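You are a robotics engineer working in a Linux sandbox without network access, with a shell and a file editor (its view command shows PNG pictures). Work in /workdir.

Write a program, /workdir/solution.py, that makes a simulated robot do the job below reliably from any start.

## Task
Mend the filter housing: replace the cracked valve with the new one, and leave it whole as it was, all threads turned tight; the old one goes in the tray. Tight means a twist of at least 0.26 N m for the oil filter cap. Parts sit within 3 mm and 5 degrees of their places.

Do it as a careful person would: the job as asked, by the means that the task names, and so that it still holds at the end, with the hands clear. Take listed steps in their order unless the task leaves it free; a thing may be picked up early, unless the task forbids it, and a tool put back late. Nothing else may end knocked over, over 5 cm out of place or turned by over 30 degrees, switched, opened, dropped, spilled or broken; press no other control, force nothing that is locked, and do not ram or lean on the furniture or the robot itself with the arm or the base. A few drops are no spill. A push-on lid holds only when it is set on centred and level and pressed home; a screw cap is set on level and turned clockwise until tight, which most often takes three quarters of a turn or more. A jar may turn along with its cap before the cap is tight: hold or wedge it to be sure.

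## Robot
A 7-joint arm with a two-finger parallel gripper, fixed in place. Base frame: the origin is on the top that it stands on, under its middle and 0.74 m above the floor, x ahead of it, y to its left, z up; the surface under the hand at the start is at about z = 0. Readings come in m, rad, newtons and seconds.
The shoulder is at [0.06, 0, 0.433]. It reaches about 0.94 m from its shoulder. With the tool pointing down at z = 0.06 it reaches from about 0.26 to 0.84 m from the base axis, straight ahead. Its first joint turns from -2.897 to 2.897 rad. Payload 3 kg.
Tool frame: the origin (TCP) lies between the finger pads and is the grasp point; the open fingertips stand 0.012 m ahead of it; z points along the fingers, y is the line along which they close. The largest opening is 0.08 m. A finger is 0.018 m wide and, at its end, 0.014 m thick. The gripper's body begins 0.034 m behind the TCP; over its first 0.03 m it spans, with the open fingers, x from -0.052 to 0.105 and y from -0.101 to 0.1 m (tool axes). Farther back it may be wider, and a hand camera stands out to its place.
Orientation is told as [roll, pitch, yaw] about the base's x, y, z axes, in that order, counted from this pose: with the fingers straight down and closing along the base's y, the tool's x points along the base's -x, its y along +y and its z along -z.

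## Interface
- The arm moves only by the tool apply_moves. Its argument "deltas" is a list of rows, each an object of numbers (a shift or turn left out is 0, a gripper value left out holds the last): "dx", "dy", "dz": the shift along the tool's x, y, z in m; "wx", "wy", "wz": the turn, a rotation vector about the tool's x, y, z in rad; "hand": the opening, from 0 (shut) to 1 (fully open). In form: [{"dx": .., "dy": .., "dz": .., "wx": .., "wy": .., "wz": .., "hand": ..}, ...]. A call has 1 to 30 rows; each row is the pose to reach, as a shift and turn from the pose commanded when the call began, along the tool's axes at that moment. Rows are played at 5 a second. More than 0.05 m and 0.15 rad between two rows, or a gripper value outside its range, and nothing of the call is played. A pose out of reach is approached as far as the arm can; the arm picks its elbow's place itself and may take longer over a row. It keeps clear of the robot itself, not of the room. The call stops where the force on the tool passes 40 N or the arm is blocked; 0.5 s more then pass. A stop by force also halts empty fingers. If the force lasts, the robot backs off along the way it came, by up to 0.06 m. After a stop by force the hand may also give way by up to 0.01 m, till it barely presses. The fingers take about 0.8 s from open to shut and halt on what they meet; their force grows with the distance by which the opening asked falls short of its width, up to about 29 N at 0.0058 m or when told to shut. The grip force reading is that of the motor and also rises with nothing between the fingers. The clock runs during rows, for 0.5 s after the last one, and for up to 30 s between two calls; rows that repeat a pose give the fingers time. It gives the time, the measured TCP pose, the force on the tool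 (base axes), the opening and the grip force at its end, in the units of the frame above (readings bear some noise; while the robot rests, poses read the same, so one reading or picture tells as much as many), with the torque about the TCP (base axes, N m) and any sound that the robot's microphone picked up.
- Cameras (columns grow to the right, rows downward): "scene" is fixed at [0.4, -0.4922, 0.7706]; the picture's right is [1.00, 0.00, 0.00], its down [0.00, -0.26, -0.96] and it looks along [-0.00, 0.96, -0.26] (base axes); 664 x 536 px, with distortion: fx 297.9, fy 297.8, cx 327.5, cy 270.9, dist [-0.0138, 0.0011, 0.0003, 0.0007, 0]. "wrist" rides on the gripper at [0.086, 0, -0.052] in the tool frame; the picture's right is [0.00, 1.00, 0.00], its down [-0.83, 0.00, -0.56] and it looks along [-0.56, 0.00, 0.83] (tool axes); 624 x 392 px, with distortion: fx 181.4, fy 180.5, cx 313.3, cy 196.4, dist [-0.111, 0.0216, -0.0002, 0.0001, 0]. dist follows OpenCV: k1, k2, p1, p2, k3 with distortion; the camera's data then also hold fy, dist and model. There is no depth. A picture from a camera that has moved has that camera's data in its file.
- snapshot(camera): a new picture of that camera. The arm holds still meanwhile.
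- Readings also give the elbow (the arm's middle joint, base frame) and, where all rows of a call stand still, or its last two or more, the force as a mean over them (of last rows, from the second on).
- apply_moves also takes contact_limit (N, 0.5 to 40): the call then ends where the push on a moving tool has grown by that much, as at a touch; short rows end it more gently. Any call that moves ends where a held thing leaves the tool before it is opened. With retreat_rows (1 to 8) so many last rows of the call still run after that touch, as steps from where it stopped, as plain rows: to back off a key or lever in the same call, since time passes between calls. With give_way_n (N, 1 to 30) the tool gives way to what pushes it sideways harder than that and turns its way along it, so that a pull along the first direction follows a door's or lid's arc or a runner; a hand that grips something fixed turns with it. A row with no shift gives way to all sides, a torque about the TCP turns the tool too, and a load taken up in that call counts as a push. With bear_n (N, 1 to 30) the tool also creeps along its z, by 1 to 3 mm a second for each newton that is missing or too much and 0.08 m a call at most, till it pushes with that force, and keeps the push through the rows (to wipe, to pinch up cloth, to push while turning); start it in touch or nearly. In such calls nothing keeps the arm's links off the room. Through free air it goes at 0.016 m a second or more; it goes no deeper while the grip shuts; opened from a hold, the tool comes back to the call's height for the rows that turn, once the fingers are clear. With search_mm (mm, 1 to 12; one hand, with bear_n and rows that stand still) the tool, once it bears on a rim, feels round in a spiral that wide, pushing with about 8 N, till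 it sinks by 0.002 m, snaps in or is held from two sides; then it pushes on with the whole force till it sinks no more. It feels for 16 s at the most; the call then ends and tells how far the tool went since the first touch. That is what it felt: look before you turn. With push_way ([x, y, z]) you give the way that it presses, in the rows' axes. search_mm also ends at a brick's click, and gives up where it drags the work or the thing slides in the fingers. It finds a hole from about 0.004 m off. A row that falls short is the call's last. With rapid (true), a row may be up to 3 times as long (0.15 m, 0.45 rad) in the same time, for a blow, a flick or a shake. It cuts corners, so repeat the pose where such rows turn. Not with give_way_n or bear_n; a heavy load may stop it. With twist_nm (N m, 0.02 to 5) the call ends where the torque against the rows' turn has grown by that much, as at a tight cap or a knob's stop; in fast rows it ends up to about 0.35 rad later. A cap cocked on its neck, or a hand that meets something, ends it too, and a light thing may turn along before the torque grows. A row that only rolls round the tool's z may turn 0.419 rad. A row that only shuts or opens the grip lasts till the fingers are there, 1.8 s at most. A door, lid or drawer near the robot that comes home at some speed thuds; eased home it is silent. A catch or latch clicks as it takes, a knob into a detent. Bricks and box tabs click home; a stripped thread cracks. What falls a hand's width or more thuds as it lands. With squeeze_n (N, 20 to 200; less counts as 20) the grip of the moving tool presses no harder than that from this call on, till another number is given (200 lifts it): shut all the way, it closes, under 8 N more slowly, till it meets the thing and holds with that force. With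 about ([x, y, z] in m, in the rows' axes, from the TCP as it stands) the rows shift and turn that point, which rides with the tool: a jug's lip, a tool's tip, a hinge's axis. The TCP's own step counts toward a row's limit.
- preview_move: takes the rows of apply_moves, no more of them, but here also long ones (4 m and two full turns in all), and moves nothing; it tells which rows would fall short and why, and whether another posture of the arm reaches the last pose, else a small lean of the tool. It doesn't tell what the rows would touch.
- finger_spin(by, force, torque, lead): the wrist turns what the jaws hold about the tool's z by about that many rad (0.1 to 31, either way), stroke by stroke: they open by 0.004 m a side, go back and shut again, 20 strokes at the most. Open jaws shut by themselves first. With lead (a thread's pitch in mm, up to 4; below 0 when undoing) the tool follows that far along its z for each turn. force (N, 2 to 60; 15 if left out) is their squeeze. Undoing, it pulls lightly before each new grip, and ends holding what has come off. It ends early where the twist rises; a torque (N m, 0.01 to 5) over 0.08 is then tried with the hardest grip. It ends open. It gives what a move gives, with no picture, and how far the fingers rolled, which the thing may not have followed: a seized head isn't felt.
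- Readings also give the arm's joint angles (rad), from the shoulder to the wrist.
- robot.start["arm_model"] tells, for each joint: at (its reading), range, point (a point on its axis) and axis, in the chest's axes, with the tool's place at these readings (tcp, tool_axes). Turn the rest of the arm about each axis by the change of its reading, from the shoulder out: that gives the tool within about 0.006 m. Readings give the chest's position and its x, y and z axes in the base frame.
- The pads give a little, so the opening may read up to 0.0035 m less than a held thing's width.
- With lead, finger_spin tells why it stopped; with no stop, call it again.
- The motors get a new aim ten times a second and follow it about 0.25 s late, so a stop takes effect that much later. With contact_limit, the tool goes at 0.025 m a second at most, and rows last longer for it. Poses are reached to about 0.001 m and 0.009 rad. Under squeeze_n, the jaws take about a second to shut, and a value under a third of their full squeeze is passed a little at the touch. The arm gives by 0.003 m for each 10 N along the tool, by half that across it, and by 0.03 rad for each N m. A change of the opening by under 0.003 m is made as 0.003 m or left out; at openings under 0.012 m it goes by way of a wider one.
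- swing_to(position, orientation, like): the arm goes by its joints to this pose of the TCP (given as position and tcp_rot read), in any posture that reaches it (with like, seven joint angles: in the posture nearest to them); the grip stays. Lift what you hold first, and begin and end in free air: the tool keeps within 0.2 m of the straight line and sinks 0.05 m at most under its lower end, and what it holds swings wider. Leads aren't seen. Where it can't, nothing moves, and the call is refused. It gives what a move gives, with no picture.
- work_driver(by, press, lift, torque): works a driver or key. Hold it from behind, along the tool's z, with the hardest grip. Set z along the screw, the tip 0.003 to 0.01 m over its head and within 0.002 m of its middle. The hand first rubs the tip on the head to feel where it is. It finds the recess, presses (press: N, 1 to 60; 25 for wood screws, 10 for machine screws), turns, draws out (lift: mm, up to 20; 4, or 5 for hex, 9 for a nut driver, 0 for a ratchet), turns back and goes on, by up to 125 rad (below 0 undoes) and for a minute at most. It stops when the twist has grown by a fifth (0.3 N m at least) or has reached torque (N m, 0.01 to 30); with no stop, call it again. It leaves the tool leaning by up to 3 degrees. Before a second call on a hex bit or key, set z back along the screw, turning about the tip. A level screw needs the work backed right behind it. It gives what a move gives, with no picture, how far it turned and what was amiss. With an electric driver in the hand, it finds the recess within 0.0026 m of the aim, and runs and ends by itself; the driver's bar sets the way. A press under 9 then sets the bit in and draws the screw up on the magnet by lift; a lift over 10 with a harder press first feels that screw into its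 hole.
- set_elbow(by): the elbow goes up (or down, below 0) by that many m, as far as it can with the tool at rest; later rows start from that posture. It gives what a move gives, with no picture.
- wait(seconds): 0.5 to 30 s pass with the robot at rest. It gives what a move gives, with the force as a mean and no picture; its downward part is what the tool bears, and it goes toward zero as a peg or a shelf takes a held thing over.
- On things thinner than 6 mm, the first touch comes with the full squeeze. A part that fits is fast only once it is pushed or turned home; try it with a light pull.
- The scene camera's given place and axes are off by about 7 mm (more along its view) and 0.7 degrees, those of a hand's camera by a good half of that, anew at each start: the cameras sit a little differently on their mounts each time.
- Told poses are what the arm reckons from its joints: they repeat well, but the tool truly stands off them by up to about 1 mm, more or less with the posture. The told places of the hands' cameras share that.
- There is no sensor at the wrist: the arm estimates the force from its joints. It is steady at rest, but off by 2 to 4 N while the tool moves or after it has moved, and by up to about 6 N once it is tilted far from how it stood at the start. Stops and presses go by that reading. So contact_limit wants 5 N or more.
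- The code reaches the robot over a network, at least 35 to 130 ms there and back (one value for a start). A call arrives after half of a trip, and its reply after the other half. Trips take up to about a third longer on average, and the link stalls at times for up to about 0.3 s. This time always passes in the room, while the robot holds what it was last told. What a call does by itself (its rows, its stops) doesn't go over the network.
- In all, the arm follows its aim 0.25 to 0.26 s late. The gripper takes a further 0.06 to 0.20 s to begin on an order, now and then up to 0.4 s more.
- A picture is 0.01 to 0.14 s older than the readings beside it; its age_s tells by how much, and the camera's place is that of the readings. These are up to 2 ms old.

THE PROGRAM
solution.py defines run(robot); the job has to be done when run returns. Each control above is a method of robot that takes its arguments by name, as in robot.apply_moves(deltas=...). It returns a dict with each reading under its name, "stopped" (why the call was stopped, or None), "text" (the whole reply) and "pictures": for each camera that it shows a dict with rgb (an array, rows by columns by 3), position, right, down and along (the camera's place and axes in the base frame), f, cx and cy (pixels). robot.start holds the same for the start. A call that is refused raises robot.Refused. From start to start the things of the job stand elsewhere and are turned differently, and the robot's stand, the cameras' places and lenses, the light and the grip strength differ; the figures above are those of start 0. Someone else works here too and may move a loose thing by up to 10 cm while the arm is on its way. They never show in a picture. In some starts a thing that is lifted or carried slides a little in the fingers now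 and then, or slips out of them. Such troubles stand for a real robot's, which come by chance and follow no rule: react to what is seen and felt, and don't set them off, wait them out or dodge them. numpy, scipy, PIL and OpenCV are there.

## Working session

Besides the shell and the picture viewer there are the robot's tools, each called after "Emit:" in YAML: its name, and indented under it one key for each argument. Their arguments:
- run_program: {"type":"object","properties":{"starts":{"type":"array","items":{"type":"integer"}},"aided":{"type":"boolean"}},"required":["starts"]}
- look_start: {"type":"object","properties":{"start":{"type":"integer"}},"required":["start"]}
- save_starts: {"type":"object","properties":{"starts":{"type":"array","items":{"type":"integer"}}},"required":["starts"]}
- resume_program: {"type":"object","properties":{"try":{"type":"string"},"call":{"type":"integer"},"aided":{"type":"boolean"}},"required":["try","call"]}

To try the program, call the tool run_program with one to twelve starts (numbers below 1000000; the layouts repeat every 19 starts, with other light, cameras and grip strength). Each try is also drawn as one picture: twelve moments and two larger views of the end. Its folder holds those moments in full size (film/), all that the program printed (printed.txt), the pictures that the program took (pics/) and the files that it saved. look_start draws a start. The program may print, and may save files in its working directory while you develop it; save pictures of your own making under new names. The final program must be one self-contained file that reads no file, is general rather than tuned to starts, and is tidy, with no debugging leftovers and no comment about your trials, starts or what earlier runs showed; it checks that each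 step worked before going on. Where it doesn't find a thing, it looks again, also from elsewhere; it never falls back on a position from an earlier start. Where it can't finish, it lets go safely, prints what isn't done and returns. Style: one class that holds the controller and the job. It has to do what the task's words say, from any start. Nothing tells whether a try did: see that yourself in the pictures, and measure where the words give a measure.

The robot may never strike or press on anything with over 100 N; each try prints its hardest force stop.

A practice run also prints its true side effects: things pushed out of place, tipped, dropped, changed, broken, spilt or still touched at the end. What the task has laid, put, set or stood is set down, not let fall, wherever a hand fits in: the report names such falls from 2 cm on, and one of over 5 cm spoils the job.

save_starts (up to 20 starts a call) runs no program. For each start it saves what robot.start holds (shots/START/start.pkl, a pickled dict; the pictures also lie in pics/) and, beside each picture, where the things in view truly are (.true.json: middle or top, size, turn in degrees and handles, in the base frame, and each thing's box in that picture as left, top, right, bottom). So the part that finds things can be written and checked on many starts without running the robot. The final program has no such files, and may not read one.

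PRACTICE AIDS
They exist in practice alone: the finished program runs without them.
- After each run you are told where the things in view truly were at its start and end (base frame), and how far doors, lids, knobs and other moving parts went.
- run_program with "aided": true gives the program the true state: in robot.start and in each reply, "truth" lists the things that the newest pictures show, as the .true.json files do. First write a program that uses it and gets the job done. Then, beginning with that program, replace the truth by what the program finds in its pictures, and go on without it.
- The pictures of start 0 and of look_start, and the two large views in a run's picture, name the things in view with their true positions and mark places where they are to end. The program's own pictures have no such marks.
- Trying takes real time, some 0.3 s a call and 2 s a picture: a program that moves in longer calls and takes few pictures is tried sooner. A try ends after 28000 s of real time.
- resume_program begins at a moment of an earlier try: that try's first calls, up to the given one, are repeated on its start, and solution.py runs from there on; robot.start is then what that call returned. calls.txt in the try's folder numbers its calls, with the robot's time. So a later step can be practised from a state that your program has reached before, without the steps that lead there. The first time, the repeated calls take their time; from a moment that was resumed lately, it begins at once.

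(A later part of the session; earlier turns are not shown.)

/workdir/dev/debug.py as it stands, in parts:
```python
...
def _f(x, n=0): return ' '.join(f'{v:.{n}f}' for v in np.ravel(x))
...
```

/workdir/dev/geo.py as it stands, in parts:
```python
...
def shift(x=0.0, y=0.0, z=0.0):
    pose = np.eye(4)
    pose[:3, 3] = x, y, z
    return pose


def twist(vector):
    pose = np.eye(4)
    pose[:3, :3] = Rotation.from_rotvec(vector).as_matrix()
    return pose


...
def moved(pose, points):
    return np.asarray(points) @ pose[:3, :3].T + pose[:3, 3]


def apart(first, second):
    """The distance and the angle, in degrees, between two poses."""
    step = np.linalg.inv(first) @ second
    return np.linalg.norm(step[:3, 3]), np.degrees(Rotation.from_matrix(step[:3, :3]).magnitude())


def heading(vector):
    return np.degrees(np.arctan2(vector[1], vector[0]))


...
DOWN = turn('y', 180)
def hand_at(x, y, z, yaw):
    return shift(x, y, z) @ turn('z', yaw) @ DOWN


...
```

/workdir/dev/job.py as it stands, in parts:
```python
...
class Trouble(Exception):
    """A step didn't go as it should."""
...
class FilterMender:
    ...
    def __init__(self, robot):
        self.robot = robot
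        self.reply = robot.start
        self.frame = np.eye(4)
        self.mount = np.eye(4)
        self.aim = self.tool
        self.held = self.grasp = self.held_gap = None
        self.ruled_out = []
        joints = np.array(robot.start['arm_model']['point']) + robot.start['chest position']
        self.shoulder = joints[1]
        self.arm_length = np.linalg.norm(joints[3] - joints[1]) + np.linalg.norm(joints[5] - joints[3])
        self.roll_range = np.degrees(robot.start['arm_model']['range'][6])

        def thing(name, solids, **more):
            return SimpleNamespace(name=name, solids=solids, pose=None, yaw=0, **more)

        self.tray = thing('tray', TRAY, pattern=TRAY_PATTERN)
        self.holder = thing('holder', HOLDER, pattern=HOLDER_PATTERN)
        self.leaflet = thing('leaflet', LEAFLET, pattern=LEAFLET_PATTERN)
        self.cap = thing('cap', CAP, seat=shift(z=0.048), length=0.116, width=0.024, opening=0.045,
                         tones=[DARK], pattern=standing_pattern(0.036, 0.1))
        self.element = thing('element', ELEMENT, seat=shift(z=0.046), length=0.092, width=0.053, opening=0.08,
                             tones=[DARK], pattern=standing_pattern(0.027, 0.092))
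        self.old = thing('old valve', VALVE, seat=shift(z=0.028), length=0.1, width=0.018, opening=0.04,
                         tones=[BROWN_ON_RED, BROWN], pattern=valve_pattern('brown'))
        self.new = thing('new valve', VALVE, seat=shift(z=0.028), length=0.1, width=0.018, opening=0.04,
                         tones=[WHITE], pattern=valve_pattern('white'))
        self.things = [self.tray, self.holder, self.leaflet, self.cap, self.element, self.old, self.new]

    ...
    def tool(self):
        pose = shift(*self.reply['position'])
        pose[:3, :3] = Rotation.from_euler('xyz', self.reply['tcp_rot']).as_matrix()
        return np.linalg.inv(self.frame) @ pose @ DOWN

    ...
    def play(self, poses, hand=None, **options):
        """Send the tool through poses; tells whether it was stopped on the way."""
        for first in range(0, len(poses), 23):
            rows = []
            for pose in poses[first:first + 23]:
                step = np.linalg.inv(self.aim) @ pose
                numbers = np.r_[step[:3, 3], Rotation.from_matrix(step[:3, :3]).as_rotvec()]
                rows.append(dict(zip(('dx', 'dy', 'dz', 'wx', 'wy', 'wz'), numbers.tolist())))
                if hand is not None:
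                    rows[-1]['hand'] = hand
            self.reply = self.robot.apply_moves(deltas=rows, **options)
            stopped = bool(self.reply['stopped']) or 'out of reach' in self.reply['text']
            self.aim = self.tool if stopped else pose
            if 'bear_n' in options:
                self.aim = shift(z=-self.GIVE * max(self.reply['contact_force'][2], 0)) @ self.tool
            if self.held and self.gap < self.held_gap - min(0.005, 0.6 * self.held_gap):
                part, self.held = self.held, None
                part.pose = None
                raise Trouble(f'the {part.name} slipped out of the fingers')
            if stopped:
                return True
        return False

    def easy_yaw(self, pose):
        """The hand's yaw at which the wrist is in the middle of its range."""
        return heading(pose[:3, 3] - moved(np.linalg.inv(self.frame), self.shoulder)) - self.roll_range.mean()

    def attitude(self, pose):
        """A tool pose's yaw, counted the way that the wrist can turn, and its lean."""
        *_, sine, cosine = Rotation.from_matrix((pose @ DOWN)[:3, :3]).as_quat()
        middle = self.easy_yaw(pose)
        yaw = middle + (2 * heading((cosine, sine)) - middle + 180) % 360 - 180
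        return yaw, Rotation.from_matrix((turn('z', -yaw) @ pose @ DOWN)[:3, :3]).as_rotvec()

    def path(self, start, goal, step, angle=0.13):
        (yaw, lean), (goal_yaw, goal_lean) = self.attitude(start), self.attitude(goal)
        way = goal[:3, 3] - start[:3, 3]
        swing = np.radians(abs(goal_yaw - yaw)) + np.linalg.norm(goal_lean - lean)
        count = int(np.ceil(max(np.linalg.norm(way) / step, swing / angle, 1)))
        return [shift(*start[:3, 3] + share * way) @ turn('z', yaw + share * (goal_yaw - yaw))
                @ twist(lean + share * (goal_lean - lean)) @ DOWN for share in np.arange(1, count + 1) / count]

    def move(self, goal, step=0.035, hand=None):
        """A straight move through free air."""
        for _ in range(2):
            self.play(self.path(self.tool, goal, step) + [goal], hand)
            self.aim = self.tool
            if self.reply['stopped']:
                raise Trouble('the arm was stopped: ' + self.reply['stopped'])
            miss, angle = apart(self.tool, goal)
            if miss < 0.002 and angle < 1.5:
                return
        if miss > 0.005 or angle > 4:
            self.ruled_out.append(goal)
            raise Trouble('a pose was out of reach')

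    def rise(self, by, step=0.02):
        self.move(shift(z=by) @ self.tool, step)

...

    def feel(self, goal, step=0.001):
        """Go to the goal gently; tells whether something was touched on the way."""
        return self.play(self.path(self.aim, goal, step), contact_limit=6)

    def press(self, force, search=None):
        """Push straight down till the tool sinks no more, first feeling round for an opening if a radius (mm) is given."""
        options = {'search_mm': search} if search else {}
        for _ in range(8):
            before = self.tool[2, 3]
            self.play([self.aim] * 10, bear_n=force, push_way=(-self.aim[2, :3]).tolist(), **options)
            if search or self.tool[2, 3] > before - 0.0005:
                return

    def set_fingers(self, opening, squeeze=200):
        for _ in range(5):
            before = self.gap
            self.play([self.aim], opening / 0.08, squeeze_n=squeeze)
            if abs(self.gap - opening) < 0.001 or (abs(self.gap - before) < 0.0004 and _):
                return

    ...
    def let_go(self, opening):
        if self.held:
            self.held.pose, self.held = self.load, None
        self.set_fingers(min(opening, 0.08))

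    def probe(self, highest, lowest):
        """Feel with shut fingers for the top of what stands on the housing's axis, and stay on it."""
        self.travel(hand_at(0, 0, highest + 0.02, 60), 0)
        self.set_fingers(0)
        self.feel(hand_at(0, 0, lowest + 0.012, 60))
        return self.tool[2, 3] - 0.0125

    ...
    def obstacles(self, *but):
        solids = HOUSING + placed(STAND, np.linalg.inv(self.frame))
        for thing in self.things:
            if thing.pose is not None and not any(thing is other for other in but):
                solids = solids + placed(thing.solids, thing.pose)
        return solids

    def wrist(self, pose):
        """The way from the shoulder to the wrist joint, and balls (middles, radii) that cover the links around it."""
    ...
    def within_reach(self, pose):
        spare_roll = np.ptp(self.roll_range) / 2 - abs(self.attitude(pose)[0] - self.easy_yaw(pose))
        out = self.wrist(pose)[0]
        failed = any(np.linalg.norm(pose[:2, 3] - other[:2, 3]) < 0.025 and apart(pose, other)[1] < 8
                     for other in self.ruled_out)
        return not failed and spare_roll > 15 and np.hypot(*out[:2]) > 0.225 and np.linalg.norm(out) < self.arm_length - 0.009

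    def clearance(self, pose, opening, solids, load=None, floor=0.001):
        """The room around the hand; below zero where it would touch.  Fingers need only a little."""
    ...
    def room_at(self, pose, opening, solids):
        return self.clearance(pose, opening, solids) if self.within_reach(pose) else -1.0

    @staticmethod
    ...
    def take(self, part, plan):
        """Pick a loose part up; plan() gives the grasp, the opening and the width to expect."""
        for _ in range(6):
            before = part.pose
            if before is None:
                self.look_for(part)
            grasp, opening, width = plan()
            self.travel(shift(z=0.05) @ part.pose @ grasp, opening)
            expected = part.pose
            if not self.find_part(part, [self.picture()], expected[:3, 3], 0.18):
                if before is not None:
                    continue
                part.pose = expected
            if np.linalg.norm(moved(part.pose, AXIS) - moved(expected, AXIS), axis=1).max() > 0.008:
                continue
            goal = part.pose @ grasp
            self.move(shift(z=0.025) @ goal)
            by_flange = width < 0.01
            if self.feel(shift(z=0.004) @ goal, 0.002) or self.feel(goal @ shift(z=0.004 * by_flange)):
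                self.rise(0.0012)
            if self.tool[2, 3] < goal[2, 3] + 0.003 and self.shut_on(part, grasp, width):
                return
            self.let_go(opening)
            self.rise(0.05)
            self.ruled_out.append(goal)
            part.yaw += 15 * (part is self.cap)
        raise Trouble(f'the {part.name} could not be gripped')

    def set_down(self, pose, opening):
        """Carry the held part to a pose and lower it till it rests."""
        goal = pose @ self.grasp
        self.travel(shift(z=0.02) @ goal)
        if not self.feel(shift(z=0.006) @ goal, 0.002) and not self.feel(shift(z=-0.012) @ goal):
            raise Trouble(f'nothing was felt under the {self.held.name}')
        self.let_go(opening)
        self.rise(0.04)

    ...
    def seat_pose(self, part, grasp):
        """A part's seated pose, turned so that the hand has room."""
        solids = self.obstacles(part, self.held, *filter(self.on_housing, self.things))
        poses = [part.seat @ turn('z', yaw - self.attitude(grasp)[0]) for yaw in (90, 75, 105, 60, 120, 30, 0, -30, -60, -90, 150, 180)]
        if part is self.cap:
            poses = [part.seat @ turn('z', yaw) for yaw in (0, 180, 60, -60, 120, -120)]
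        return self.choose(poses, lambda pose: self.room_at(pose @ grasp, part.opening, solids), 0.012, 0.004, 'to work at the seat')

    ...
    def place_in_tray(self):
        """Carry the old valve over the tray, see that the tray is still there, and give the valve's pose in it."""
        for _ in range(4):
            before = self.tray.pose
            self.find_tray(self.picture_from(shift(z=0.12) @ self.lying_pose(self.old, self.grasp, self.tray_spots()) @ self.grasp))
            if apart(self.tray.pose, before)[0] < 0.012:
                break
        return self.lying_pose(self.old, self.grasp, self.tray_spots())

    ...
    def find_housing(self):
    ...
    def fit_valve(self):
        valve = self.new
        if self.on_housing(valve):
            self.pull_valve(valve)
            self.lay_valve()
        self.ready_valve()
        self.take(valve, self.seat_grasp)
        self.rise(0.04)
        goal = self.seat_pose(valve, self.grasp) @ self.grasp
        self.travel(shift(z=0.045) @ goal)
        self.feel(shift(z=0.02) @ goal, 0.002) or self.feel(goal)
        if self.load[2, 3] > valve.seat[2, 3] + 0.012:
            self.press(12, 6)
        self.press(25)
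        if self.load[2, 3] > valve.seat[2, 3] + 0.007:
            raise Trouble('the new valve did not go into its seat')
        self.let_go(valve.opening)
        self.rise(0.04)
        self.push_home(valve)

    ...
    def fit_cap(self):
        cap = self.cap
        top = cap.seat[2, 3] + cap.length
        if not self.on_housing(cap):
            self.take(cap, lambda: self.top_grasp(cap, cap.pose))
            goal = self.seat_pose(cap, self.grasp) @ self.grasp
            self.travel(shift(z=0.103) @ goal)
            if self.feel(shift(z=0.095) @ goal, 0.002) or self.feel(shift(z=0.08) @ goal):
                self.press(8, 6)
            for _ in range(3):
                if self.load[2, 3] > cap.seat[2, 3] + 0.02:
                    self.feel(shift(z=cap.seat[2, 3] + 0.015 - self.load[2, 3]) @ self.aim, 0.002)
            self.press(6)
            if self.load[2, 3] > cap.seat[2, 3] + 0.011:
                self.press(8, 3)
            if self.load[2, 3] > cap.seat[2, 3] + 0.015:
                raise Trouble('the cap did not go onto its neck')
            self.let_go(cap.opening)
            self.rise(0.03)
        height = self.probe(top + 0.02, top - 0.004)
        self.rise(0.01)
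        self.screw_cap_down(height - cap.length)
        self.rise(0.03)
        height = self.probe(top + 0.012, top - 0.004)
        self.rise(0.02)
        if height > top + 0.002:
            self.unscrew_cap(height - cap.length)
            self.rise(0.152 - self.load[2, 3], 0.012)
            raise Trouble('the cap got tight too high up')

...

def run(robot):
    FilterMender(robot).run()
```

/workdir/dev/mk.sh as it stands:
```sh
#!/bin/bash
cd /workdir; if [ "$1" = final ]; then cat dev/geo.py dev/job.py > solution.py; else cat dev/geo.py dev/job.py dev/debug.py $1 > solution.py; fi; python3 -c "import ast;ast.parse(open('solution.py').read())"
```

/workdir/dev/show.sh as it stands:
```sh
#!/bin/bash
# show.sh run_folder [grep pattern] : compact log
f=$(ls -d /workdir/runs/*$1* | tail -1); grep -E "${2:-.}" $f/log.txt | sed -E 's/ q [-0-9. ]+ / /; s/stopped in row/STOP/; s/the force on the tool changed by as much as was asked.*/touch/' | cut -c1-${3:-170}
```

```bash
cd /workdir; python3 - <<'E'
s=open('dev/job.py').read()
s=s.replace('''        joints = np.array(robot.start['arm_model']['point']) + robot.start['chest position']
        self.shoulder = joints[1]
        self.arm_length = np.linalg.norm(joints[3] - joints[1]) + np.linalg.norm(joints[5] - joints[3])
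        self.roll_range = np.degrees(robot.start['arm_model']['range'][6])
''','''        self.arm = SimpleNamespace(tool=self.tool, **{name: np.array(robot.start['arm_model'][name])
                                                      for name in ('at', 'range', 'point', 'axis')})
        self.arm.point += robot.start['chest position']
        self.shoulder, elbow, wrist = self.arm.point[[1, 3, 5]]
        self.arm_length = np.linalg.norm(elbow - self.shoulder) + np.linalg.norm(wrist - elbow)
        self.roll_range = np.degrees(self.arm.range[6])
''')
s=s.replace('''    def rise(self, by, step=0.02):''','''    def pose_at(self, angles):
        """The tool's pose at the given joint angles."""
        pose = np.linalg.inv(self.frame)
        for point, axis, change in zip(self.arm.point, self.arm.axis, angles - self.arm.at):
            pose = pose @ shift(*point) @ twist(axis * change) @ shift(*-point)
        return pose @ self.arm.tool

    def posture(self, pose):
        """Joint angles that reach a pose with the elbow upright and the wrist not wound up."""
        outward = np.radians(heading(moved(self.frame, pose[:3, 3]) - self.shoulder))
        roll = np.radians(self.roll_range.mean() + self.easy_yaw(pose) - self.attitude(pose)[0])
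        plain = np.clip([outward, 0.5, 0, 2.0, 0, 0.7, roll], *self.arm.range.T)

        def misses(angles):
            step = np.linalg.inv(pose) @ self.pose_at(angles)
            return np.r_[step[:3, 3], 0.3 * Rotation.from_matrix(step[:3, :3]).as_rotvec(),
                         (angles - plain) * [0.001, 0.001, 0.02, 0.001, 0.006, 0.001, 0.001]]

        return least_squares(misses, plain, bounds=self.arm.range.T, xtol=1e-3).x

    def swing(self, goal):
        """Go to a pose by the joints, ending in the upright posture."""
        pose = self.frame @ goal
        self.reply = self.robot.swing_to(position=pose[:3, 3].tolist(), like=self.posture(goal).tolist(),
                                         orientation=Rotation.from_matrix((pose @ DOWN)[:3, :3]).as_euler('xyz').tolist())
        self.aim = self.tool

    def rise(self, by, step=0.02):''')
open('dev/job.py','w').write(s)
open('dev/x1.py','w').write('''

def run(robot):
    j = FilterMender(robot); j.find_housing()
    seat = j.seat_pose(j.old, j.VALVE_GRASP) @ j.VALVE_GRASP
    for goal in (hand_at(0, 0, .26, 60), hand_at(0.01, 0, .26, 60), hand_at(-.15, -.125, .265, 0), hand_at(-.07, -.195, .2, 0), hand_at(-.07, -.195, .1, 0), hand_at(-.07, -.195, .1, 0), hand_at(-.07, -.195, .25, 0), shift(z=.13) @ seat, hand_at(.26, -.1, .25, 0), hand_at(.26, -.1, .25, 120), hand_at(-.15, .1, .3, 90)):
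        t = j.reply['time']; c = time.process_time(); q = j.posture(goal); c = time.process_time() - c
        try: j.swing(goal)
        except robot.Refused as e: print('refused', e); continue
        print('%.1fs cpu%.2f' % (j.reply['time'] - t, c), _f(q, 2), '|', _f(j.reply['joint angles'], 2), '| miss %.4f %.1f' % apart(j.tool, goal), 'fk %.4f %.1f' % apart(j.tool, j.pose_at(np.array(j.reply['joint angles']))), j.reply['stopped'])
    print(j.reply['text'][-400:], list(j.reply))
''')
E
dev/mk.sh dev/x1.py
```

```text
(no output)
```

Emit:
run_program:
  starts: [0]
  aided: true

```text
start 0: the program crashed; ended at 19 s after 12 calls; force stops 0; side effects: none; picture: runs/031_start0/film.png
truly, at the start (base frame, m): new valve middle [0.274, 0.618, 0.013], turned -174.0 degrees; oil filter cap middle [0.23, 0.364, 0.106], turned 45.0 degrees; scrap tray top [0.505, 0.485, 0.004], turned 45.0 degrees; tray middle [0.505, 0.485, 0.014], turned 45.0 degrees; valve holder middle [0.392, 0.569, 0.01], turned 45.0 degrees
truly, at the end (base frame, m): new valve middle [0.274, 0.618, 0.013], turned -174.0 degrees; oil filter cap middle [0.23, 0.364, 0.106], turned 45.0 degrees; scrap tray top [0.505, 0.485, 0.004], turned 45.0 degrees; valve holder middle [0.392, 0.569, 0.01], turned 45.0 degrees; tray middle [0.505, 0.485, 0.014], turned 45.0 degrees; leaflet middle [0.063, 0.651, 0.133], turned 45.0 degrees
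Traceback (most recent call last):
  File "solution.py", line 1268, in run
    j = FilterMender(robot); j.find_housing()
                             ~~~~~~~~~~~~~~^^
  File "solution.py", line 1026, in find_housing
    if self.calibrate(view):
       ~~~~~~~~~~~~~~^^^^^^
  File "solution.py", line 679, in calibrate
    self.find_part(self.new, views)
    ~~~~~~~~~~~~~~^^^^^^^^^^^^^^^^^
  File "solution.py", line 1234, in wrapped
    r = f(self, *a, **k); after(self, r, *a, **k); return r
                          ~~~~~^^^^^^^^^^^^^^^^^^
  File "solution.py", line 1237, in _found
    c, tilt = true_of(j, part)
              ~~~~~~~^^^^^^^^^
  File "solution.py", line 1228, in true_of
    for n, t in spy.truth.items():
                ^^^^^^^^^^^^^^^
AttributeError: 'function' object has no attribute 'items'
```

```bash
cd /workdir; sed -i 's/j = FilterMender(robot); j.find_housing()/spy = Spy(robot); SPY.append(spy); j = spy.job = FilterMender(spy); j.find_housing()/' dev/x1.py; dev/mk.sh dev/x1.py
```

```text
(no output)
```

Emit:
run_program:
  starts: [0]
  aided: true

```text
start 0: the program ran to its end; ended at 66 s after 23 calls; force stops 0; side effects: none; picture: runs/032_start0/film.png
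truly, at the start (base frame, m): new valve middle [0.274, 0.618, 0.013], turned -174.0 degrees; oil filter cap middle [0.23, 0.364, 0.106], turned 45.0 degrees; scrap tray top [0.505, 0.485, 0.004], turned 45.0 degrees; tray middle [0.505, 0.485, 0.014], turned 45.0 degrees; valve holder middle [0.392, 0.569, 0.01], turned 45.0 degrees
truly, at the end (base frame, m): new valve middle [0.274, 0.618, 0.013], turned -174.0 degrees; oil filter cap middle [0.23, 0.364, 0.106], turned 45.0 degrees; scrap tray top [0.505, 0.485, 0.004], turned 45.0 degrees; leaflet middle [0.063, 0.651, 0.133], turned 45.0 degrees
16.7s cpu0.02 1.13 -0.11 0.00 2.72 -0.00 0.53 -0.70 | 1.11 -0.11 0.02 2.72 0.00 0.53 -0.70 | miss 0.0003 0.2 fk 0.0002 0.1 None
0.9s cpu0.02 1.13 -0.08 0.00 2.69 -0.00 0.54 -0.71 | 1.11 -0.08 0.02 2.69 -0.00 0.54 -0.70 | miss 0.0004 0.1 fk 0.0009 0.2 None
4.7s cpu0.06 1.83 -1.73 -1.38 3.04 -1.37 1.77 0.95 | 1.88 -0.21 -0.92 2.72 2.83 -0.57 -2.70 | miss 0.0006 0.2 fk 0.0008 0.1 None
4.8s cpu0.03 0.60 -0.11 0.00 2.99 -0.00 0.26 -0.18 | 0.59 -0.11 0.02 2.99 0.00 0.26 -0.18 | miss 0.0007 0.2 fk 0.0002 0.0 None
1.8s cpu0.04 0.60 0.37 -0.00 2.90 0.00 -0.12 -0.19 | 0.61 0.37 -0.02 2.89 -0.04 -0.12 -0.15 | miss 0.0007 0.2 fk 0.0007 0.1 None
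0.9s cpu0.05 0.60 0.37 -0.00 2.90 0.00 -0.12 -0.19 | 0.61 0.37 -0.02 2.89 -0.04 -0.12 -0.15 | miss 0.0007 0.2 fk 0.0006 0.1 None
2.0s cpu0.02 0.60 -0.33 0.00 2.99 -0.00 0.48 -0.18 | 0.60 -0.33 -0.00 2.99 -0.00 0.48 -0.18 | miss 0.0001 0.1 fk 0.0002 0.0 None
4.3s cpu0.03 0.68 0.20 0.01 2.60 1.36 1.27 -2.78 | 0.67 0.20 0.02 2.60 1.36 1.27 -2.78 | miss 0.0005 0.1 fk 0.0003 0.1 None
4.7s cpu0.02 0.84 0.50 -0.00 1.87 -0.00 0.78 0.06 | 0.87 0.50 -0.03 1.87 0.02 0.78 0.05 | miss 0.0005 0.3 fk 0.0011 0.2 None
3.7s cpu0.01 0.85 0.50 0.00 1.87 0.00 0.78 -2.04 | 0.84 0.50 0.00 1.87 -0.00 0.78 -2.03 | miss 0.0005 0.1 fk 0.0016 0.2 None
2.6s cpu0.03 1.59 -0.45 0.00 2.91 -0.00 0.68 -0.77 | 1.57 -0.46 0.03 2.92 0.02 0.68 -0.78 | miss 0.0006 0.3 fk 0.0006 0.1 None
time: 66.2
position: [0.0533, 0.3289, 0.3005]
tcp_rot: [-0.004, -0.001, 2.361]
contact_force: [2.0, 0.9, 0.3]
wrist_torque: [-0.05, 0.26, 0.25]
finger_gap: 0.0802
grasp_force: 0.0
joint angles: [1.571, -0.459, 0.026, 2.916, 0.016, 0.681, -0.78]
elbow: [0.0581, -0.0659, 0.753]
chest position: [0.0, -0.0002, 0.4329]
chest axes: [[1.0, 0.0, 0.0], [0.0, 1.0, 0.0], [0.0, 0.0, 1.0]] ['stopped', 'text', 'time', 'position', 'tcp_rot', 'contact_force', 'wrist_torque', 'finger_gap', 'grasp_force', 'joint angles', 'elbow', 'chest position', 'chest axes', 'truth', 'pictures']
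```

```bash
cd /workdir; dev/show.sh 030_start12 . 150 | grep -A12 -m2 'move<rise<fit_valve' | cut -c1-140; dev/show.sh 030_start14 . 150 | grep -B12 -A22 'RECOVERED' | grep -v travel| cut -c1-140;  for s in 7 8 9 10 11 12 13 14 15 16 17; do dev/show.sh 030_start$s 'feel<fit_valve.*touch|press<fit_valve' | sed -E 's/^[0-9]+ (.).* p [-0-9.]+ [-0-9.]+ ([0-9.]+) F ([-0-9]+ [-0-9]+ [-0-9]+) Tz.*gap[0-9.]+ ?(STOP [0-9]+: touch|heard:)?/\1 \2 (\3)/' | tr '\n' ' '; echo; done
```

```text
155 move<rise<fit_valve t304 p 140.3 -162.9 56.1 F 1 1 1 Tz-0.10 gap18.3 
156 move<travel<fit_valve t306 p 139.7 -163.5 160.8 F -0 -0 -2 Tz-0.11 gap18.3 
157 move<travel<fit_valve t311 p 10.8 -18.3 159.3 F -3 -1 0 Tz-0.34 gap18.3 
158 move<travel<fit_valve t313 p -0.6 -5.9 159.6 F -4 1 -1 Tz-0.40 gap18.3 
159 snapshot picture<_hold<fit_valve
   HOLD new valve err -0.6 -0.2 1.4 tilt 0.2/0
160 feel<fit_valve<attempt t316 p 0.2 -6.1 134.9 F -3 -1 1 Tz-0.39 gap18.3 
161 feel<fit_valve<attempt t318 p 0.6 -5.9 129.4 F -3 1 1 Tz-0.28 gap18.3 STOP 9: touch
162 press<fit_valve<attempt t335 p 1.7 -1.9 119.4 F -3 1 8 Tz-0.21 gap18.0 the tool went since the first touch: [0.0041, -0.0011, -0.0076]
163 press<fit_valve<attempt t338 p 2.9 -2.6 119.1 F -15 -8 24 Tz-0.30 gap18.3 
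164 set_fingers<let_go<fit_valve t340 p 2.5 -2.7 119.1 F -3 1 1 Tz-0.27 gap40.3 
165 move<rise<fit_valve t341 p 2.9 2.6 159.7 F -4 0 -1 Tz-0.45 gap40.3 
166 move<rise<fit_valve t342 p 2.2 -2.9 158.9 F -3 -0 -1 Tz-0.30 gap40.3 
167 move<travel<probe t343 p 2.2 -2.8 173.1 F -4 0 1 Tz-0.45 gap40.3 
168 move<travel<probe t346 p -0.1 0.0 173.3 F 1 -1 0 Tz-0.16 gap0.0 
169 set_fingers<probe<push_home t347 p -0.1 0.0 173.3 F 1 -1 0 Tz-0.17 gap0.0 
170 feel<probe<push_home t352 p -0.6 0.2 150.6 F 0 0 0 Tz0.01 gap0.0 
171 feel<probe<push_home t355 p 0.2 0.4 144.8 F -1 -0 0 Tz-0.12 gap0.0 STOP 11: touch
   PROBE 132.3
172 press<push_home<fit_valve t358 p 0.7 -0.7 144.4 F -7 -2 25 Tz-0.10 gap0.0 
173 move<rise<push_home t358 p -0.2 -0.2 150.7 F 0 -1 -0 Tz-0.07 gap0.0 
174 move<rise<push_home t359 p 1.0 -0.3 155.0 F 0 -2 2 Tz-0.05 gap0.0 
175 move<travel<probe t360 p -0.4 0.1 155.0 F 0 -1 1 Tz-0.05 gap0.0 
176 set_fingers<probe<push_home t361 p -0.4 0.0 154.9 F 0 -1 1 Tz-0.04 gap0.0 
158 snapshot picture<take<fit_valve
   FOUND new valve 99.9 -162.8 13.1 err -0.1 0.0 -0.9 tilt 95/95
159 move<take<fit_valve t293 p 135.5 -163.2 38.1 F 1 1 2 Tz0.25 gap36.1 
160 feel<take<fit_valve t295 p 136.5 -162.1 17.8 F 0 0 1 Tz0.12 gap36.1 
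161 feel<take<fit_valve t297 p 136.3 -162.0 15.1 F 0 1 1 Tz0.16 gap36.1 STOP 4: touch
162 move<rise<take t298 p 136.4 -161.8 16.1 F 1 -0 -0 Tz0.13 gap36.1 
163 set_fingers<let_go<take t299 p 136.3 -161.9 16.1 F 1 -0 -0 Tz0.12 gap36.1 
164 move<rise<take t300 p 136.5 -161.8 66.5 F 0 1 -1 Tz0.12 gap36.1 
165 set_fingers<let_go<recover t301 p 136.5 -161.9 66.2 F 0 1 -1 Tz0.11 gap36.1 
166 move<rise<recover t302 p 136.5 -162.5 105.6 F 1 1 0 Tz0.11 gap36.1 
167 snapshot picture<_rec<attempt
168 snapshot picture<_rec<attempt
   RECOVERED new valve 100 -163 14 t95; il filter cap -150 -125 58 t0; ilter element -70 -166 46 t0; cracked valve 279 -116 18 t95;
171 snapshot picture<take<ready_valve
   FOUND new valve 100.5 -162.4 13.1 err 0.5 0.4 -0.9 tilt 95/95
172 move<take<ready_valve t306 p 100.4 -163.0 40.2 F -0 -1 -0 Tz0.15 gap33.0 
173 feel<take<ready_valve t308 p 100.7 -162.2 19.2 F 0 -2 1 Tz0.14 gap33.0 
174 feel<take<ready_valve t310 p 100.9 -162.1 15.3 F -0 -0 1 Tz0.17 gap33.0 
175 set_fingers<shut_on<take t311 p 101.0 -162.5 15.3 F -0 -1 1 Tz0.11 gap17.8 
176 set_fingers<shut_on<take t312 p 101.0 -162.5 15.3 F 0 -1 1 Tz0.08 gap17.8 
177 move<rise<ready_valve t313 p 100.6 -162.3 45.6 F -0 0 -0 Tz0.12 gap17.8 
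180 snapshot picture<_hold<set_down
   HOLD new valve err -0.1 -0.6 0.7 tilt 95.2/95
181 feel<set_down<lay_valve t320 p 100.5 -159.4 20.8 F -1 0 2 Tz0.13 gap17.8 
182 feel<set_down<lay_valve t322 p 100.1 -159.6 15.5 F -1 0 2 Tz0.10 gap18.0 STOP 10: touch
183 set_fingers<let_go<set_down t323 p 100.1 -159.8 15.4 F 0 1 1 Tz0.10 gap31.9 
184 move<rise<set_down t324 p 99.6 -159.9 55.1 F 0 -0 -1 Tz0.10 gap31.9 
187 snapshot picture<take<fit_valve
   FOUND new valve 97.0 -159.8 13.1 err 1.2 0.1 -0.9 tilt 95/95
p 115.5 (-6 0 19) snap p 115.5 (-8 -0 25) 
p 115.9 (-5 4 18) snap p 115.9 (-7 3 25) 
p 115.7 (-4 -3 18) snap p 115.6 (-6 -3 25) 
p 115.5 (-7 -0 19) snap p 115.5 (-8 0 25) 
p 118.2 (-1 5 8)the tool went since the first touch: [0.0029, -0.0035, -0.0069] p 114.6 (-1 2 22) snap p 114.6 (-1 2 25) 
p 119.4 (-3 1 8)the tool went since the first touch: [0.0041, -0.0011, -0.0076] p 119.1 (-15 -8 24) p 115.8 (-7 -0 18) snap p 115.8 (-9 1 25) 
p 115.4 (-6 0 20) snap p 115.3 (-7 -0 25) 
p 114.7 (-4 -5 18) snap p 114.7 (-6 -5 25) 
p 115.6 (-3 1 18) snap p 115.6 (-5 1 25) 
p 115.5 (-8 -1 18) snap p 115.4 (-10 -2 25) 
p 115.9 (-9 1 20) snap p 115.8 (-10 2 25) 
```

```bash
cd /workdir; python3 - <<'E'
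s=open('dev/job.py').read()
def sub(a,b,new):
    global s
    i=s.index(a); j=s.index(b,i); s=s[:i]+new+s[j:]
def rep(a,b):
    global s
    assert s.count(a)==1,(s.count(a),a); s=s.replace(a,b)
rep('''            stopped = bool(self.reply['stopped']) or 'out of reach' in self.reply['text']
            self.aim = self.tool if stopped else pose
            if 'bear_n' in options:
                self.aim = shift(z=-self.GIVE * max(self.reply['contact_force'][2], 0)) @ self.tool
            if self.held and self.gap < self.held_gap - min(0.005, 0.6 * self.held_gap):
                part, self.held = self.held, None
                part.pose = None
                raise Trouble(f'the {part.name} slipped out of the fingers')
            if stopped:
                return True
        return False
''','''            stopped, short = self.reply['stopped'], 'out of reach' in self.reply['text']
            self.aim = self.tool if stopped or short else pose
            if 'bear_n' in options:
                self.aim = shift(z=-self.GIVE * max(self.reply['contact_force'][2], 0)) @ self.tool
            self.check_hold()
            if stopped:
                return True
            if short and (np.array(apart(self.tool, pose)) > (0.005, 3)).any():
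                self.ruled_out.append(poses[-1])
                raise Trouble('a pose was out of reach')
        return False

    def check_hold(self):
        if self.held and self.gap < self.held_gap - min(0.005, 0.6 * self.held_gap):
            part, self.held = self.held, None
            part.pose = None
            raise Trouble(f'the {part.name} slipped out of the fingers')
''')
sub("    def move(self, goal","    def pose_at(",'''    def move(self, goal, step=0.035):
        """A straight move through free air."""
        stopped = self.play(self.path(self.tool, goal, step) + [goal])
        self.aim = self.tool
        if stopped:
            raise Trouble('the arm was stopped: ' + self.reply['stopped'])

''')
sub("    def swing(self, goal)","    def feel(self",'''    def swing(self, goal):
        """Go to a pose by the joints, in short stages, ending in the upright posture."""
        start, end = np.array(self.reply['joint angles']), self.posture(goal)
        stages = int(np.abs(end - start)[:6].max() / 0.9) + 1
        for stage, angles in enumerate(np.linspace(start, end, stages + 1)[1:], 1):
            pose = self.frame @ (goal if stage == stages else self.pose_at(angles))
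            self.reply = self.robot.swing_to(position=pose[:3, 3].tolist(), like=angles.tolist(),
                                             orientation=Rotation.from_matrix((pose @ DOWN)[:3, :3]).as_euler('xyz').tolist())
            self.aim = self.tool
            self.check_hold()
            if self.reply['stopped']:
                raise Trouble('the arm was stopped: ' + self.reply['stopped'])

    def rise(self, by, step=0.02):
        self.move(shift(z=by) @ self.tool, step)

    def travel(self, goal, opening=None):
        """Go up as far as is needed to clear everything, swing across, and go down to the goal."""
        solids, gap = self.obstacles(self.held), max(self.gap, opening or 0)
        load = self.held and moved(np.linalg.inv(self.grasp), np.vstack([s.corners for s in self.held.solids]))
        for _ in range(3):
            start = self.tool
            for height in np.arange(min(max(start[2, 3], goal[2, 3]), 0.4), 0.42, 0.015):
                up, over = (shift(z=height - pose[2, 3]) @ pose for pose in (start, goal))
                higher = height > start[2, 3] + 0.002
                way = np.linspace(self.posture(up) if higher else self.reply['joint angles'], self.posture(over), 20)
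                if all(self.clearance(self.pose_at(angles), gap, solids, load, floor=0.008) > 0.012 for angles in way):
                    break
            if not higher:
                break
            self.move(up, 0.025)
        self.swing(over)
        if opening is not None and abs(opening - self.gap) > 0.002:
            self.set_fingers(opening)
        if height > goal[2, 3] + 0.002:
            self.move(goal, 0.025)

''')
rep('''        self.set_fingers(0)
        self.feel(hand_at(0, 0, lowest''','''        self.feel(hand_at(0, 0, lowest''')
rep('''        for _ in range(5):
            before = self.gap
            self.play([self.aim], opening / 0.08, squeeze_n=squeeze)
            if abs(self.gap - opening) < 0.001 or (abs(self.gap - before) < 0.0004 and _):''','''        for count in range(5):
            before = self.gap
            self.play([self.aim], opening / 0.08, squeeze_n=squeeze)
            if abs(self.gap - opening) < 0.001 or (count and abs(self.gap - before) < 0.0004):''')
rep('''        return self.clearance(pose, opening, solids) if self.within_reach(pose) else -1.0
''','''        """The room for the hand at a pose; it counts as less where the arm would be folded up tight."""
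        if not self.within_reach(pose):
            return -1.0
        return min(self.clearance(pose, opening, solids), 0.003 + (np.hypot(*self.wrist(pose)[0][:2]) - 0.225) / 4)
''')
rep('''            raise Trouble(f'nothing was felt under the {self.held.name}')
        self.let_go(opening)
''','''            raise Trouble(f'nothing was felt under the {part.name}')
        self.let_go(opening)
        part.pose = pose
''')
rep('''        goal = pose @ self.grasp
        self.travel(shift(z=0.02) @ goal)
''','''        part, goal = self.held, pose @ self.grasp
        self.travel(shift(z=0.02) @ goal)
''')
rep("if self.tool[2, 3] < goal[2, 3] + 0.003 and","if self.tool[2, 3] < goal[2, 3] + 0.004 and")
rep('''            self.press(12, 6)
        self.press(25)
''','''            self.press(12, 6)
            self.play([shift(z=self.aim[2, 3] - goal[2, 3]) @ goal] * 2)
        self.press(25)
        if self.load[2, 3] > valve.seat[2, 3] + 0.001:
            self.press(28, rock=0.002)
''')
sub("    def press(self","    def set_fingers(",'''    def press(self, force, search=None, rock=0.0):
        """Push straight down till the tool sinks no more.

        It may first feel round for an opening (search, in mm), or rock the part round a small circle.
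        """
        options = {'search_mm': search} if search else {}
        circle = [shift(rock * np.cos(angle), rock * np.sin(angle)) for angle in np.linspace(0, 2 * np.pi, 9)]
        for _ in range(8):
            before = self.tool[2, 3]
            self.play([step @ self.aim for step in circle] + [self.aim], bear_n=force, push_way=(-self.aim[2, :3]).tolist(), **options)
            if search or self.tool[2, 3] > before - 0.0005:
                return

''')
rep('''            self.press(6)
            if self.load[2, 3] > cap.seat[2, 3] + 0.011:''','''            self.feel(shift(z=cap.seat[2, 3] - self.load[2, 3]) @ self.aim)
            if self.load[2, 3] > cap.seat[2, 3] + 0.011:''')
rep('''        for _ in range(4):
            try:
                if _:
''','''        for count in range(4):
            try:
                if count:
''')
open('dev/job.py','w').write(s)
E
grep -n "self.move(.*,.*,.*/ 0.08\|straighten" dev/job.py; dev/mk.sh
```

```text
(no output)
```

Emit:
run_program:
  starts: [0,1,17,18,12,14]
  aided: true

```text
start 0: the program ran to its end; ended at 583 s after 299 calls; force stops 0; side effects: none; picture: runs/033_start0/film.png
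truly, at the start (base frame, m): new valve middle [0.274, 0.618, 0.013], turned -174.0 degrees; oil filter cap middle [0.23, 0.364, 0.106], turned 45.0 degrees; scrap tray top [0.505, 0.485, 0.004], turned 45.0 degrees; tray middle [0.505, 0.485, 0.014], turned 45.0 degrees; valve holder middle [0.392, 0.569, 0.01], turned 45.0 degrees
truly, at the end (base frame, m): oil filter cap middle [0.23, 0.364, 0.106], turned 45.0 degrees; cracked valve middle [0.509, 0.481, 0.018], turned 135.0 degrees; scrap tray top [0.505, 0.485, 0.004], turned 45.0 degrees; valve holder middle [0.392, 0.569, 0.01], turned 45.0 degrees; leaflet middle [0.063, 0.651, 0.133], turned 45.0 degrees; tray middle [0.505, 0.485, 0.014], turned 45.0 degrees
calls 299 sim 583.0 cpu 23

start 1: the program ran to its end; ended at 579 s after 309 calls; force stops 0; side effects: none; picture: runs/033_start1/film.png
truly, at the start (base frame, m): new valve middle [0.495, 0.487, 0.013], turned 84.0 degrees; oil filter cap middle [0.406, 0.329, 0.106], turned 45.0 degrees; scrap tray top [0.682, 0.449, 0.004], turned 45.0 degrees
truly, at the end (base frame, m): oil filter cap middle [0.406, 0.329, 0.106], turned 45.0 degrees; cracked valve middle [0.68, 0.452, 0.018], turned 135.0 degrees; scrap tray top [0.682, 0.449, 0.004], turned 45.0 degrees; leaflet middle [0.199, 0.499, 0.133], turned 43.0 degrees; valve holder middle [0.569, 0.534, 0.01], turned 45.0 degrees; tray middle [0.682, 0.449, 0.014], turned 45.0 degrees
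fit_valve: it found no way there; nothing moved
calls 308 sim 579.3 cpu 25

start 17: the program ran to its end; ended at 567 s after 294 calls; force stops 0; side effects: none; picture: runs/033_start17/film.png
truly, at the start (base frame, m): new valve middle [0.324, 0.616, 0.013], turned -67.0 degrees; oil filter cap middle [0.3, 0.435, 0.106], turned 45.0 degrees; scrap tray top [0.576, 0.555, 0.004], turned 45.0 degrees; leaflet middle [0.147, 0.636, 0.133], turned 43.0 degrees; valve holder middle [0.463, 0.64, 0.01], turned 45.0 degrees; tray middle [0.576, 0.555, 0.014], turned 45.0 degrees
truly, at the end (base frame, m): oil filter cap middle [0.3, 0.435, 0.106], turned 45.0 degrees; cracked valve middle [0.575, 0.555, 0.017], turned 136.0 degrees; scrap tray top [0.576, 0.555, 0.004], turned 45.0 degrees; leaflet middle [0.147, 0.636, 0.133], turned 43.0 degrees; valve holder middle [0.463, 0.64, 0.01], turned 45.0 degrees; tray middle [0.576, 0.555, 0.014], turned 45.0 degrees
calls 294 sim 567.1 cpu 30

start 18: the program ran to its end; ended at 648 s after 355 calls; force stops 0; side effects: none; picture: runs/033_start18/film.png
truly, at the start (base frame, m): new valve middle [0.374, 0.676, 0.013], turned 131.0 degrees; oil filter cap middle [0.336, 0.4, 0.106], turned 45.0 degrees; scrap tray top [0.612, 0.52, 0.004], turned 45.0 degrees; leaflet middle [0.075, 0.559, 0.133], turned 47.0 degrees
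truly, at the end (base frame, m): oil filter cap middle [0.336, 0.4, 0.106], turned -135.0 degrees; cracked valve middle [0.611, 0.52, 0.018], turned 135.0 degrees; scrap tray top [0.612, 0.52, 0.004], turned 45.0 degrees; leaflet middle [0.075, 0.559, 0.133], turned 47.0 degrees; valve holder middle [0.499, 0.605, 0.01], turned 45.0 degrees; tray middle [0.612, 0.52, 0.014], turned 45.0 degrees
fit_cap: the cap did not go onto its neck
fit_cap: the cap slipped out of the fingers
calls 355 sim 648.4 cpu 31

start 12: the program ran to its end; ended at 570 s after 305 calls; force stops 0; side effects: none; picture: runs/033_start12/film.png
truly, at the start (base frame, m): new valve middle [0.069, -0.674, 0.013], turned -141.0 degrees; oil filter cap middle [0.145, -0.52, 0.106], turned -90.0 degrees; scrap tray top [0.035, -0.8, 0.004], turned -90.0 degrees
truly, at the end (base frame, m): oil filter cap middle [0.145, -0.52, 0.106], turned -90.0 degrees; cracked valve middle [0.035, -0.799, 0.018], turned 0.0 degrees; scrap tray top [0.035, -0.8, 0.004], turned -90.0 degrees; leaflet middle [0.381, -0.434, 0.133], turned -82.0 degrees; valve holder middle [0.175, -0.78, 0.01], turned -90.0 degrees; tray middle [0.035, -0.8, 0.014], turned -90.0 degrees
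calls 305 sim 569.8 cpu 22

start 14: the program ran to its end; ended at 598 s after 323 calls; force stops 0; side effects: none; picture: runs/033_start14/film.png
truly, at the start (base frame, m): new valve middle [0.239, 0.609, 0.013], turned 112.0 degrees; oil filter cap middle [0.265, 0.47, 0.106], turned 45.0 degrees; scrap tray top [0.541, 0.591, 0.004], turned 45.0 degrees
truly, at the end (base frame, m): oil filter cap middle [0.265, 0.47, 0.106], turned 45.0 degrees; cracked valve middle [0.544, 0.587, 0.018], turned 135.0 degrees; scrap tray top [0.541, 0.591, 0.004], turned 45.0 degrees; leaflet middle [0.098, 0.691, 0.133], turned 45.0 degrees; valve holder middle [0.428, 0.675, 0.01], turned 45.0 degrees; tray middle [0.541, 0.591, 0.014], turned 45.0 degrees
ready_valve: the new valve slipped out of the fingers
fit_element: the element slipped out of the fingers
calls 323 sim 598.1 cpu 36
```

```bash
cd /workdir; echo == 18; dev/show.sh 033_start18 . 165 | grep -v snapshot | grep -m1 -B12 -A34 'TROUBLE'; echo == 14; dev/show.sh 033_start14 . 165 | grep -v snapshot | grep -B4 -A3 'TROUBLE'; echo == 1;  grep -v snapshot runs/033_start1/log.txt | grep -B9 RECOV | cut -c1-170;
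```

```text
== 18
206 feel<take<fit_cap t368 p -129.7 -166.3 113.7 F 1 -1 -0 Tz0.06 gap45.2 
207 set_fingers<shut_on<take t370 p -129.7 -166.3 113.8 F 1 -1 -0 Tz0.07 gap23.6 
208 set_fingers<shut_on<take t370 p -129.7 -166.3 113.8 F 1 -1 -0 Tz0.07 gap23.6 
209 move<travel<fit_cap t372 p -129.3 -166.1 264.7 F -1 0 -2 Tz-0.26 gap23.6 
210 swing<travel<fit_cap t376 p -0.3 -0.2 264.0 F -0 -2 -2 Tz-0.14 gap23.5 
   HOLD cap err 0.5 -0.2 7.5 tilt 0.2/0
212 feel<fit_cap<attempt t377 p -0.0 0.2 257.4 F -0 -1 -2 Tz-0.04 gap23.5 
213 feel<fit_cap<attempt t381 p 0.1 0.2 242.5 F -1 -1 -2 Tz0.02 gap23.5 
214 feel<fit_cap<attempt t386 p 0.7 0.2 197.6 F -1 -1 -1 Tz0.01 gap23.5 
215 feel<fit_cap<attempt t389 p 0.5 -0.1 178.2 F -0 -1 0 Tz0.00 gap23.5 STOP 11: touch
216 feel<fit_cap<attempt t390 p 0.5 -0.1 178.2 F -0 -1 -0 Tz-0.02 gap23.5 STOP 4: touch
217 press<fit_cap<attempt t395 p 0.3 -0.1 178.2 F -1 -2 6 Tz0.08 gap23.5 STOP 10: it sank and bears again, or is held from two sides; the  the tool went since the fi
   TROUBLE the cap did not go onto its neck
218 move<rise<recover t398 p 0.5 0.1 265.7 F 1 -1 -3 Tz-0.06 gap23.1 
219 swing<travel<set_down t403 p -110.1 -124.6 266.0 F 0 -0 -3 Tz-0.05 gap23.1 
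220 move<travel<set_down t405 p -109.9 -124.8 133.3 F -1 1 -2 Tz-0.04 gap23.1 
   HOLD cap err -0.7 0.0 12.8 tilt 0.1/1
222 feel<set_down<park t407 p -109.4 -125.3 126.4 F -0 -0 -1 Tz0.04 gap23.1 STOP 6: touch
223 set_fingers<let_go<set_down t408 p -109.9 -125.4 126.4 F -0 -0 -1 Tz0.03 gap45.2 
224 move<rise<set_down t410 p -110.2 -125.5 166.0 F -1 -1 -1 Tz-0.15 gap45.2 
   RECOVERED new valve 0 0 78 t0; il filter cap -109 -125 58 t0; ilter element 0 0 92 t0; cracked valve 280 -110 18 t95;
227 swing<travel<take t412 p -110.3 -125.4 165.5 F 0 -1 -1 Tz-0.13 gap45.2 
228 move<travel<take t413 p -109.5 -124.9 164.1 F 0 -2 -1 Tz-0.13 gap45.2 
   FOUND cap -109.7 -125.7 58.0 err -0.4 -0.8 0.0 tilt 0/0
230 move<take<fit_cap t414 p -110.0 -125.3 138.7 F 0 -1 -2 Tz0.06 gap45.2 
231 feel<take<fit_cap t417 p -109.4 -125.6 117.4 F -1 -1 -1 Tz-0.08 gap45.2 
232 feel<take<fit_cap t418 p -109.2 -125.5 113.6 F -1 -1 -1 Tz0.07 gap45.2 
233 set_fingers<shut_on<take t420 p -109.3 -125.5 113.5 F -1 -1 -0 Tz0.07 gap23.6 
234 set_fingers<shut_on<take t420 p -109.3 -125.5 113.5 F -1 -1 -0 Tz0.08 gap23.6 
235 move<travel<fit_cap t422 p -109.8 -125.2 186.4 F -0 -1 -1 Tz-0.17 gap0.0 STOP 4: the held thing left the tool; the commanded pose is now t
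   TROUBLE the cap slipped out of the fingers
236 set_fingers<let_go<recover t423 p -109.7 -125.3 186.4 F -0 -1 -1 Tz-0.22 gap29.9 
237 move<rise<recover t424 p -109.6 -125.4 226.1 F -1 -1 -1 Tz-0.14 gap29.9 
   RECOVERED new valve 0 0 78 t0; il filter cap -108 -126 58 t0; ilter element 0 0 92 t0; cracked valve 280 -110 18 t95;
240 move<travel<picture_from t426 p -110.4 -125.0 330.3 F -0 -2 -2 Tz-0.02 gap29.9 
241 swing<travel<picture_from t428 p 28.1 -60.3 351.6 F -0 -2 -0 Tz-0.04 gap29.9 
242 swing<travel<picture_from t429 p 140.2 40.8 330.2 F -1 -3 -1 Tz0.03 gap29.9 
244 swing<travel<picture_from t434 p 139.6 19.9 330.6 F 0 -2 -1 Tz-0.14 gap29.9 
245 move<travel<picture_from t436 p 140.3 20.4 320.2 F 0 -2 -0 Tz-0.10 gap29.9 
   FOUND cap -107.3 -126.7 58.0 err 0.5 -0.3 0.0 tilt 0/0
247 swing<travel<take t447 p -107.3 -127.1 320.9 F 0 -1 -1 Tz-0.25 gap29.9 
248 set_fingers<travel<take t448 p -107.3 -127.1 320.9 F 0 -1 -1 Tz-0.23 gap45.1 
249 move<travel<take t450 p -107.9 -127.1 162.3 F -1 -0 -0 Tz0.03 gap45.1 
   FOUND cap -107.5 -126.9 58.0 err 0.3 -0.6 0.0 tilt 0/0
251 move<take<fit_cap t451 p -108.1 -127.2 138.6 F -0 -0 -0 Tz-0.07 gap45.1 
252 feel<take<fit_cap t454 p -107.3 -126.3 117.7 F -1 -1 -0 Tz-0.03 gap45.1 
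253 feel<take<fit_cap t455 p -107.0 -126.1 114.1 F -0 0 -0 Tz-0.03 gap45.1 
== 14
22 set_fingers<shut_on<take t48 p 103.9 96.0 38.5 F 6 3 1 Tz0.03 gap2.9 
23 move<rise<ready_valve t49 p 103.4 97.1 65.1 F 10 9 -7 Tz-0.12 gap2.9 
24 move<travel<set_down t51 p 102.8 94.2 158.8 F 1 -0 -1 Tz0.09 gap2.9 
25 swing<travel<set_down t54 p 72.1 -151.9 158.7 F 0 -1 -1 Tz0.15 gap0.0 the held thing left the tool; the commanded pose is now the measured one heard: thud
   TROUBLE the new valve slipped out of the fingers
26 set_fingers<let_go<recover t55 p 72.2 -151.6 158.6 F 1 -2 -1 Tz0.13 gap29.9 
27 move<rise<recover t57 p 71.7 -151.6 198.9 F -0 -1 -1 Tz0.04 gap29.9 
   RECOVERED new valve 110 -191 14 t95; il filter cap -0 -0 106 t0;
--
199 feel<take<fit_element t365 p 70.1 -126.1 77.4 F 0 -0 0 Tz0.18 gap79.9 
200 set_fingers<shut_on<take t366 p 70.2 -126.2 77.5 F 0 -0 0 Tz0.19 gap52.1 
201 set_fingers<shut_on<take t367 p 70.2 -126.2 77.5 F 0 -0 0 Tz0.17 gap52.1 
202 move<travel<fit_element t369 p 70.3 -127.4 168.2 F 1 -1 -0 Tz0.09 gap2.4 STOP 4: the held thing left the tool; the commanded pose is now t
   TROUBLE the element slipped out of the fingers
203 set_fingers<let_go<recover t370 p 70.3 -127.1 168.2 F 1 -1 1 Tz0.07 gap29.9 
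204 move<rise<recover t371 p 70.0 -126.9 208.2 F -1 -1 -0 Tz0.05 gap29.9 
   RECOVERED new valve 0 0 78 t1; il filter cap -131 -126 58 t0; ilter element 76 -126 46 t0; cracked valve 280 -115 18 t95;
== 1
151 move<travel<fit_valve t278 p 105.3 -201.7 190.6 F -1 -1 1 Tz0.00 gap18.3 q 0.3 0.6 0.0 1.8 0.5 1.0 0.8 
152 move<rise<recover t280 p 104.7 -202.0 230.3 F 0 1 -1 Tz0.08 gap18.3 q 0.3 0.6 0.0 1.8 0.5 1.0 0.9 
153 swing<travel<set_down t282 p 137.8 -160.0 230.7 F -2 -1 -0 Tz-0.08 gap18.3 q 0.5 0.8 0.0 1.4 -0.1 1.4 -0.2 
154 move<travel<set_down t284 p 136.8 -160.2 35.6 F -2 2 1 Tz0.06 gap18.3 q 0.5 1.1 0.0 1.3 -0.1 1.2 -0.2 
   HOLD new valve err 0.3 0.9 -0.1 tilt 94.9/94
156 feel<set_down<lay_valve t286 p 137.3 -159.9 22.0 F -3 -0 0 Tz0.11 gap18.3 q 0.5 1.2 0.0 1.2 -0.1 1.2 -0.2 
157 feel<set_down<lay_valve t289 p 137.9 -159.9 16.1 F -3 -0 3 Tz0.09 gap18.3 q 0.5 1.2 0.0 1.2 -0.1 1.2 -0.2 stopped in row 9: the force on the tool changed by as much a
158 set_fingers<let_go<set_down t290 p 137.9 -159.9 16.1 F -3 -0 2 Tz0.08 gap32.2 q 0.5 1.2 0.0 1.2 -0.1 1.2 -0.2 
159 move<rise<set_down t291 p 136.9 -160.4 56.3 F -0 1 0 Tz0.06 gap32.2 q 0.5 1.1 0.0 1.3 -0.1 1.2 -0.2 
   RECOVERED new valve 100 -161 13 t94; il filter cap -149 -125 58 t0; ilter element -69 -125 46 t0; cracked valve 281 -107 18 t95;
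```

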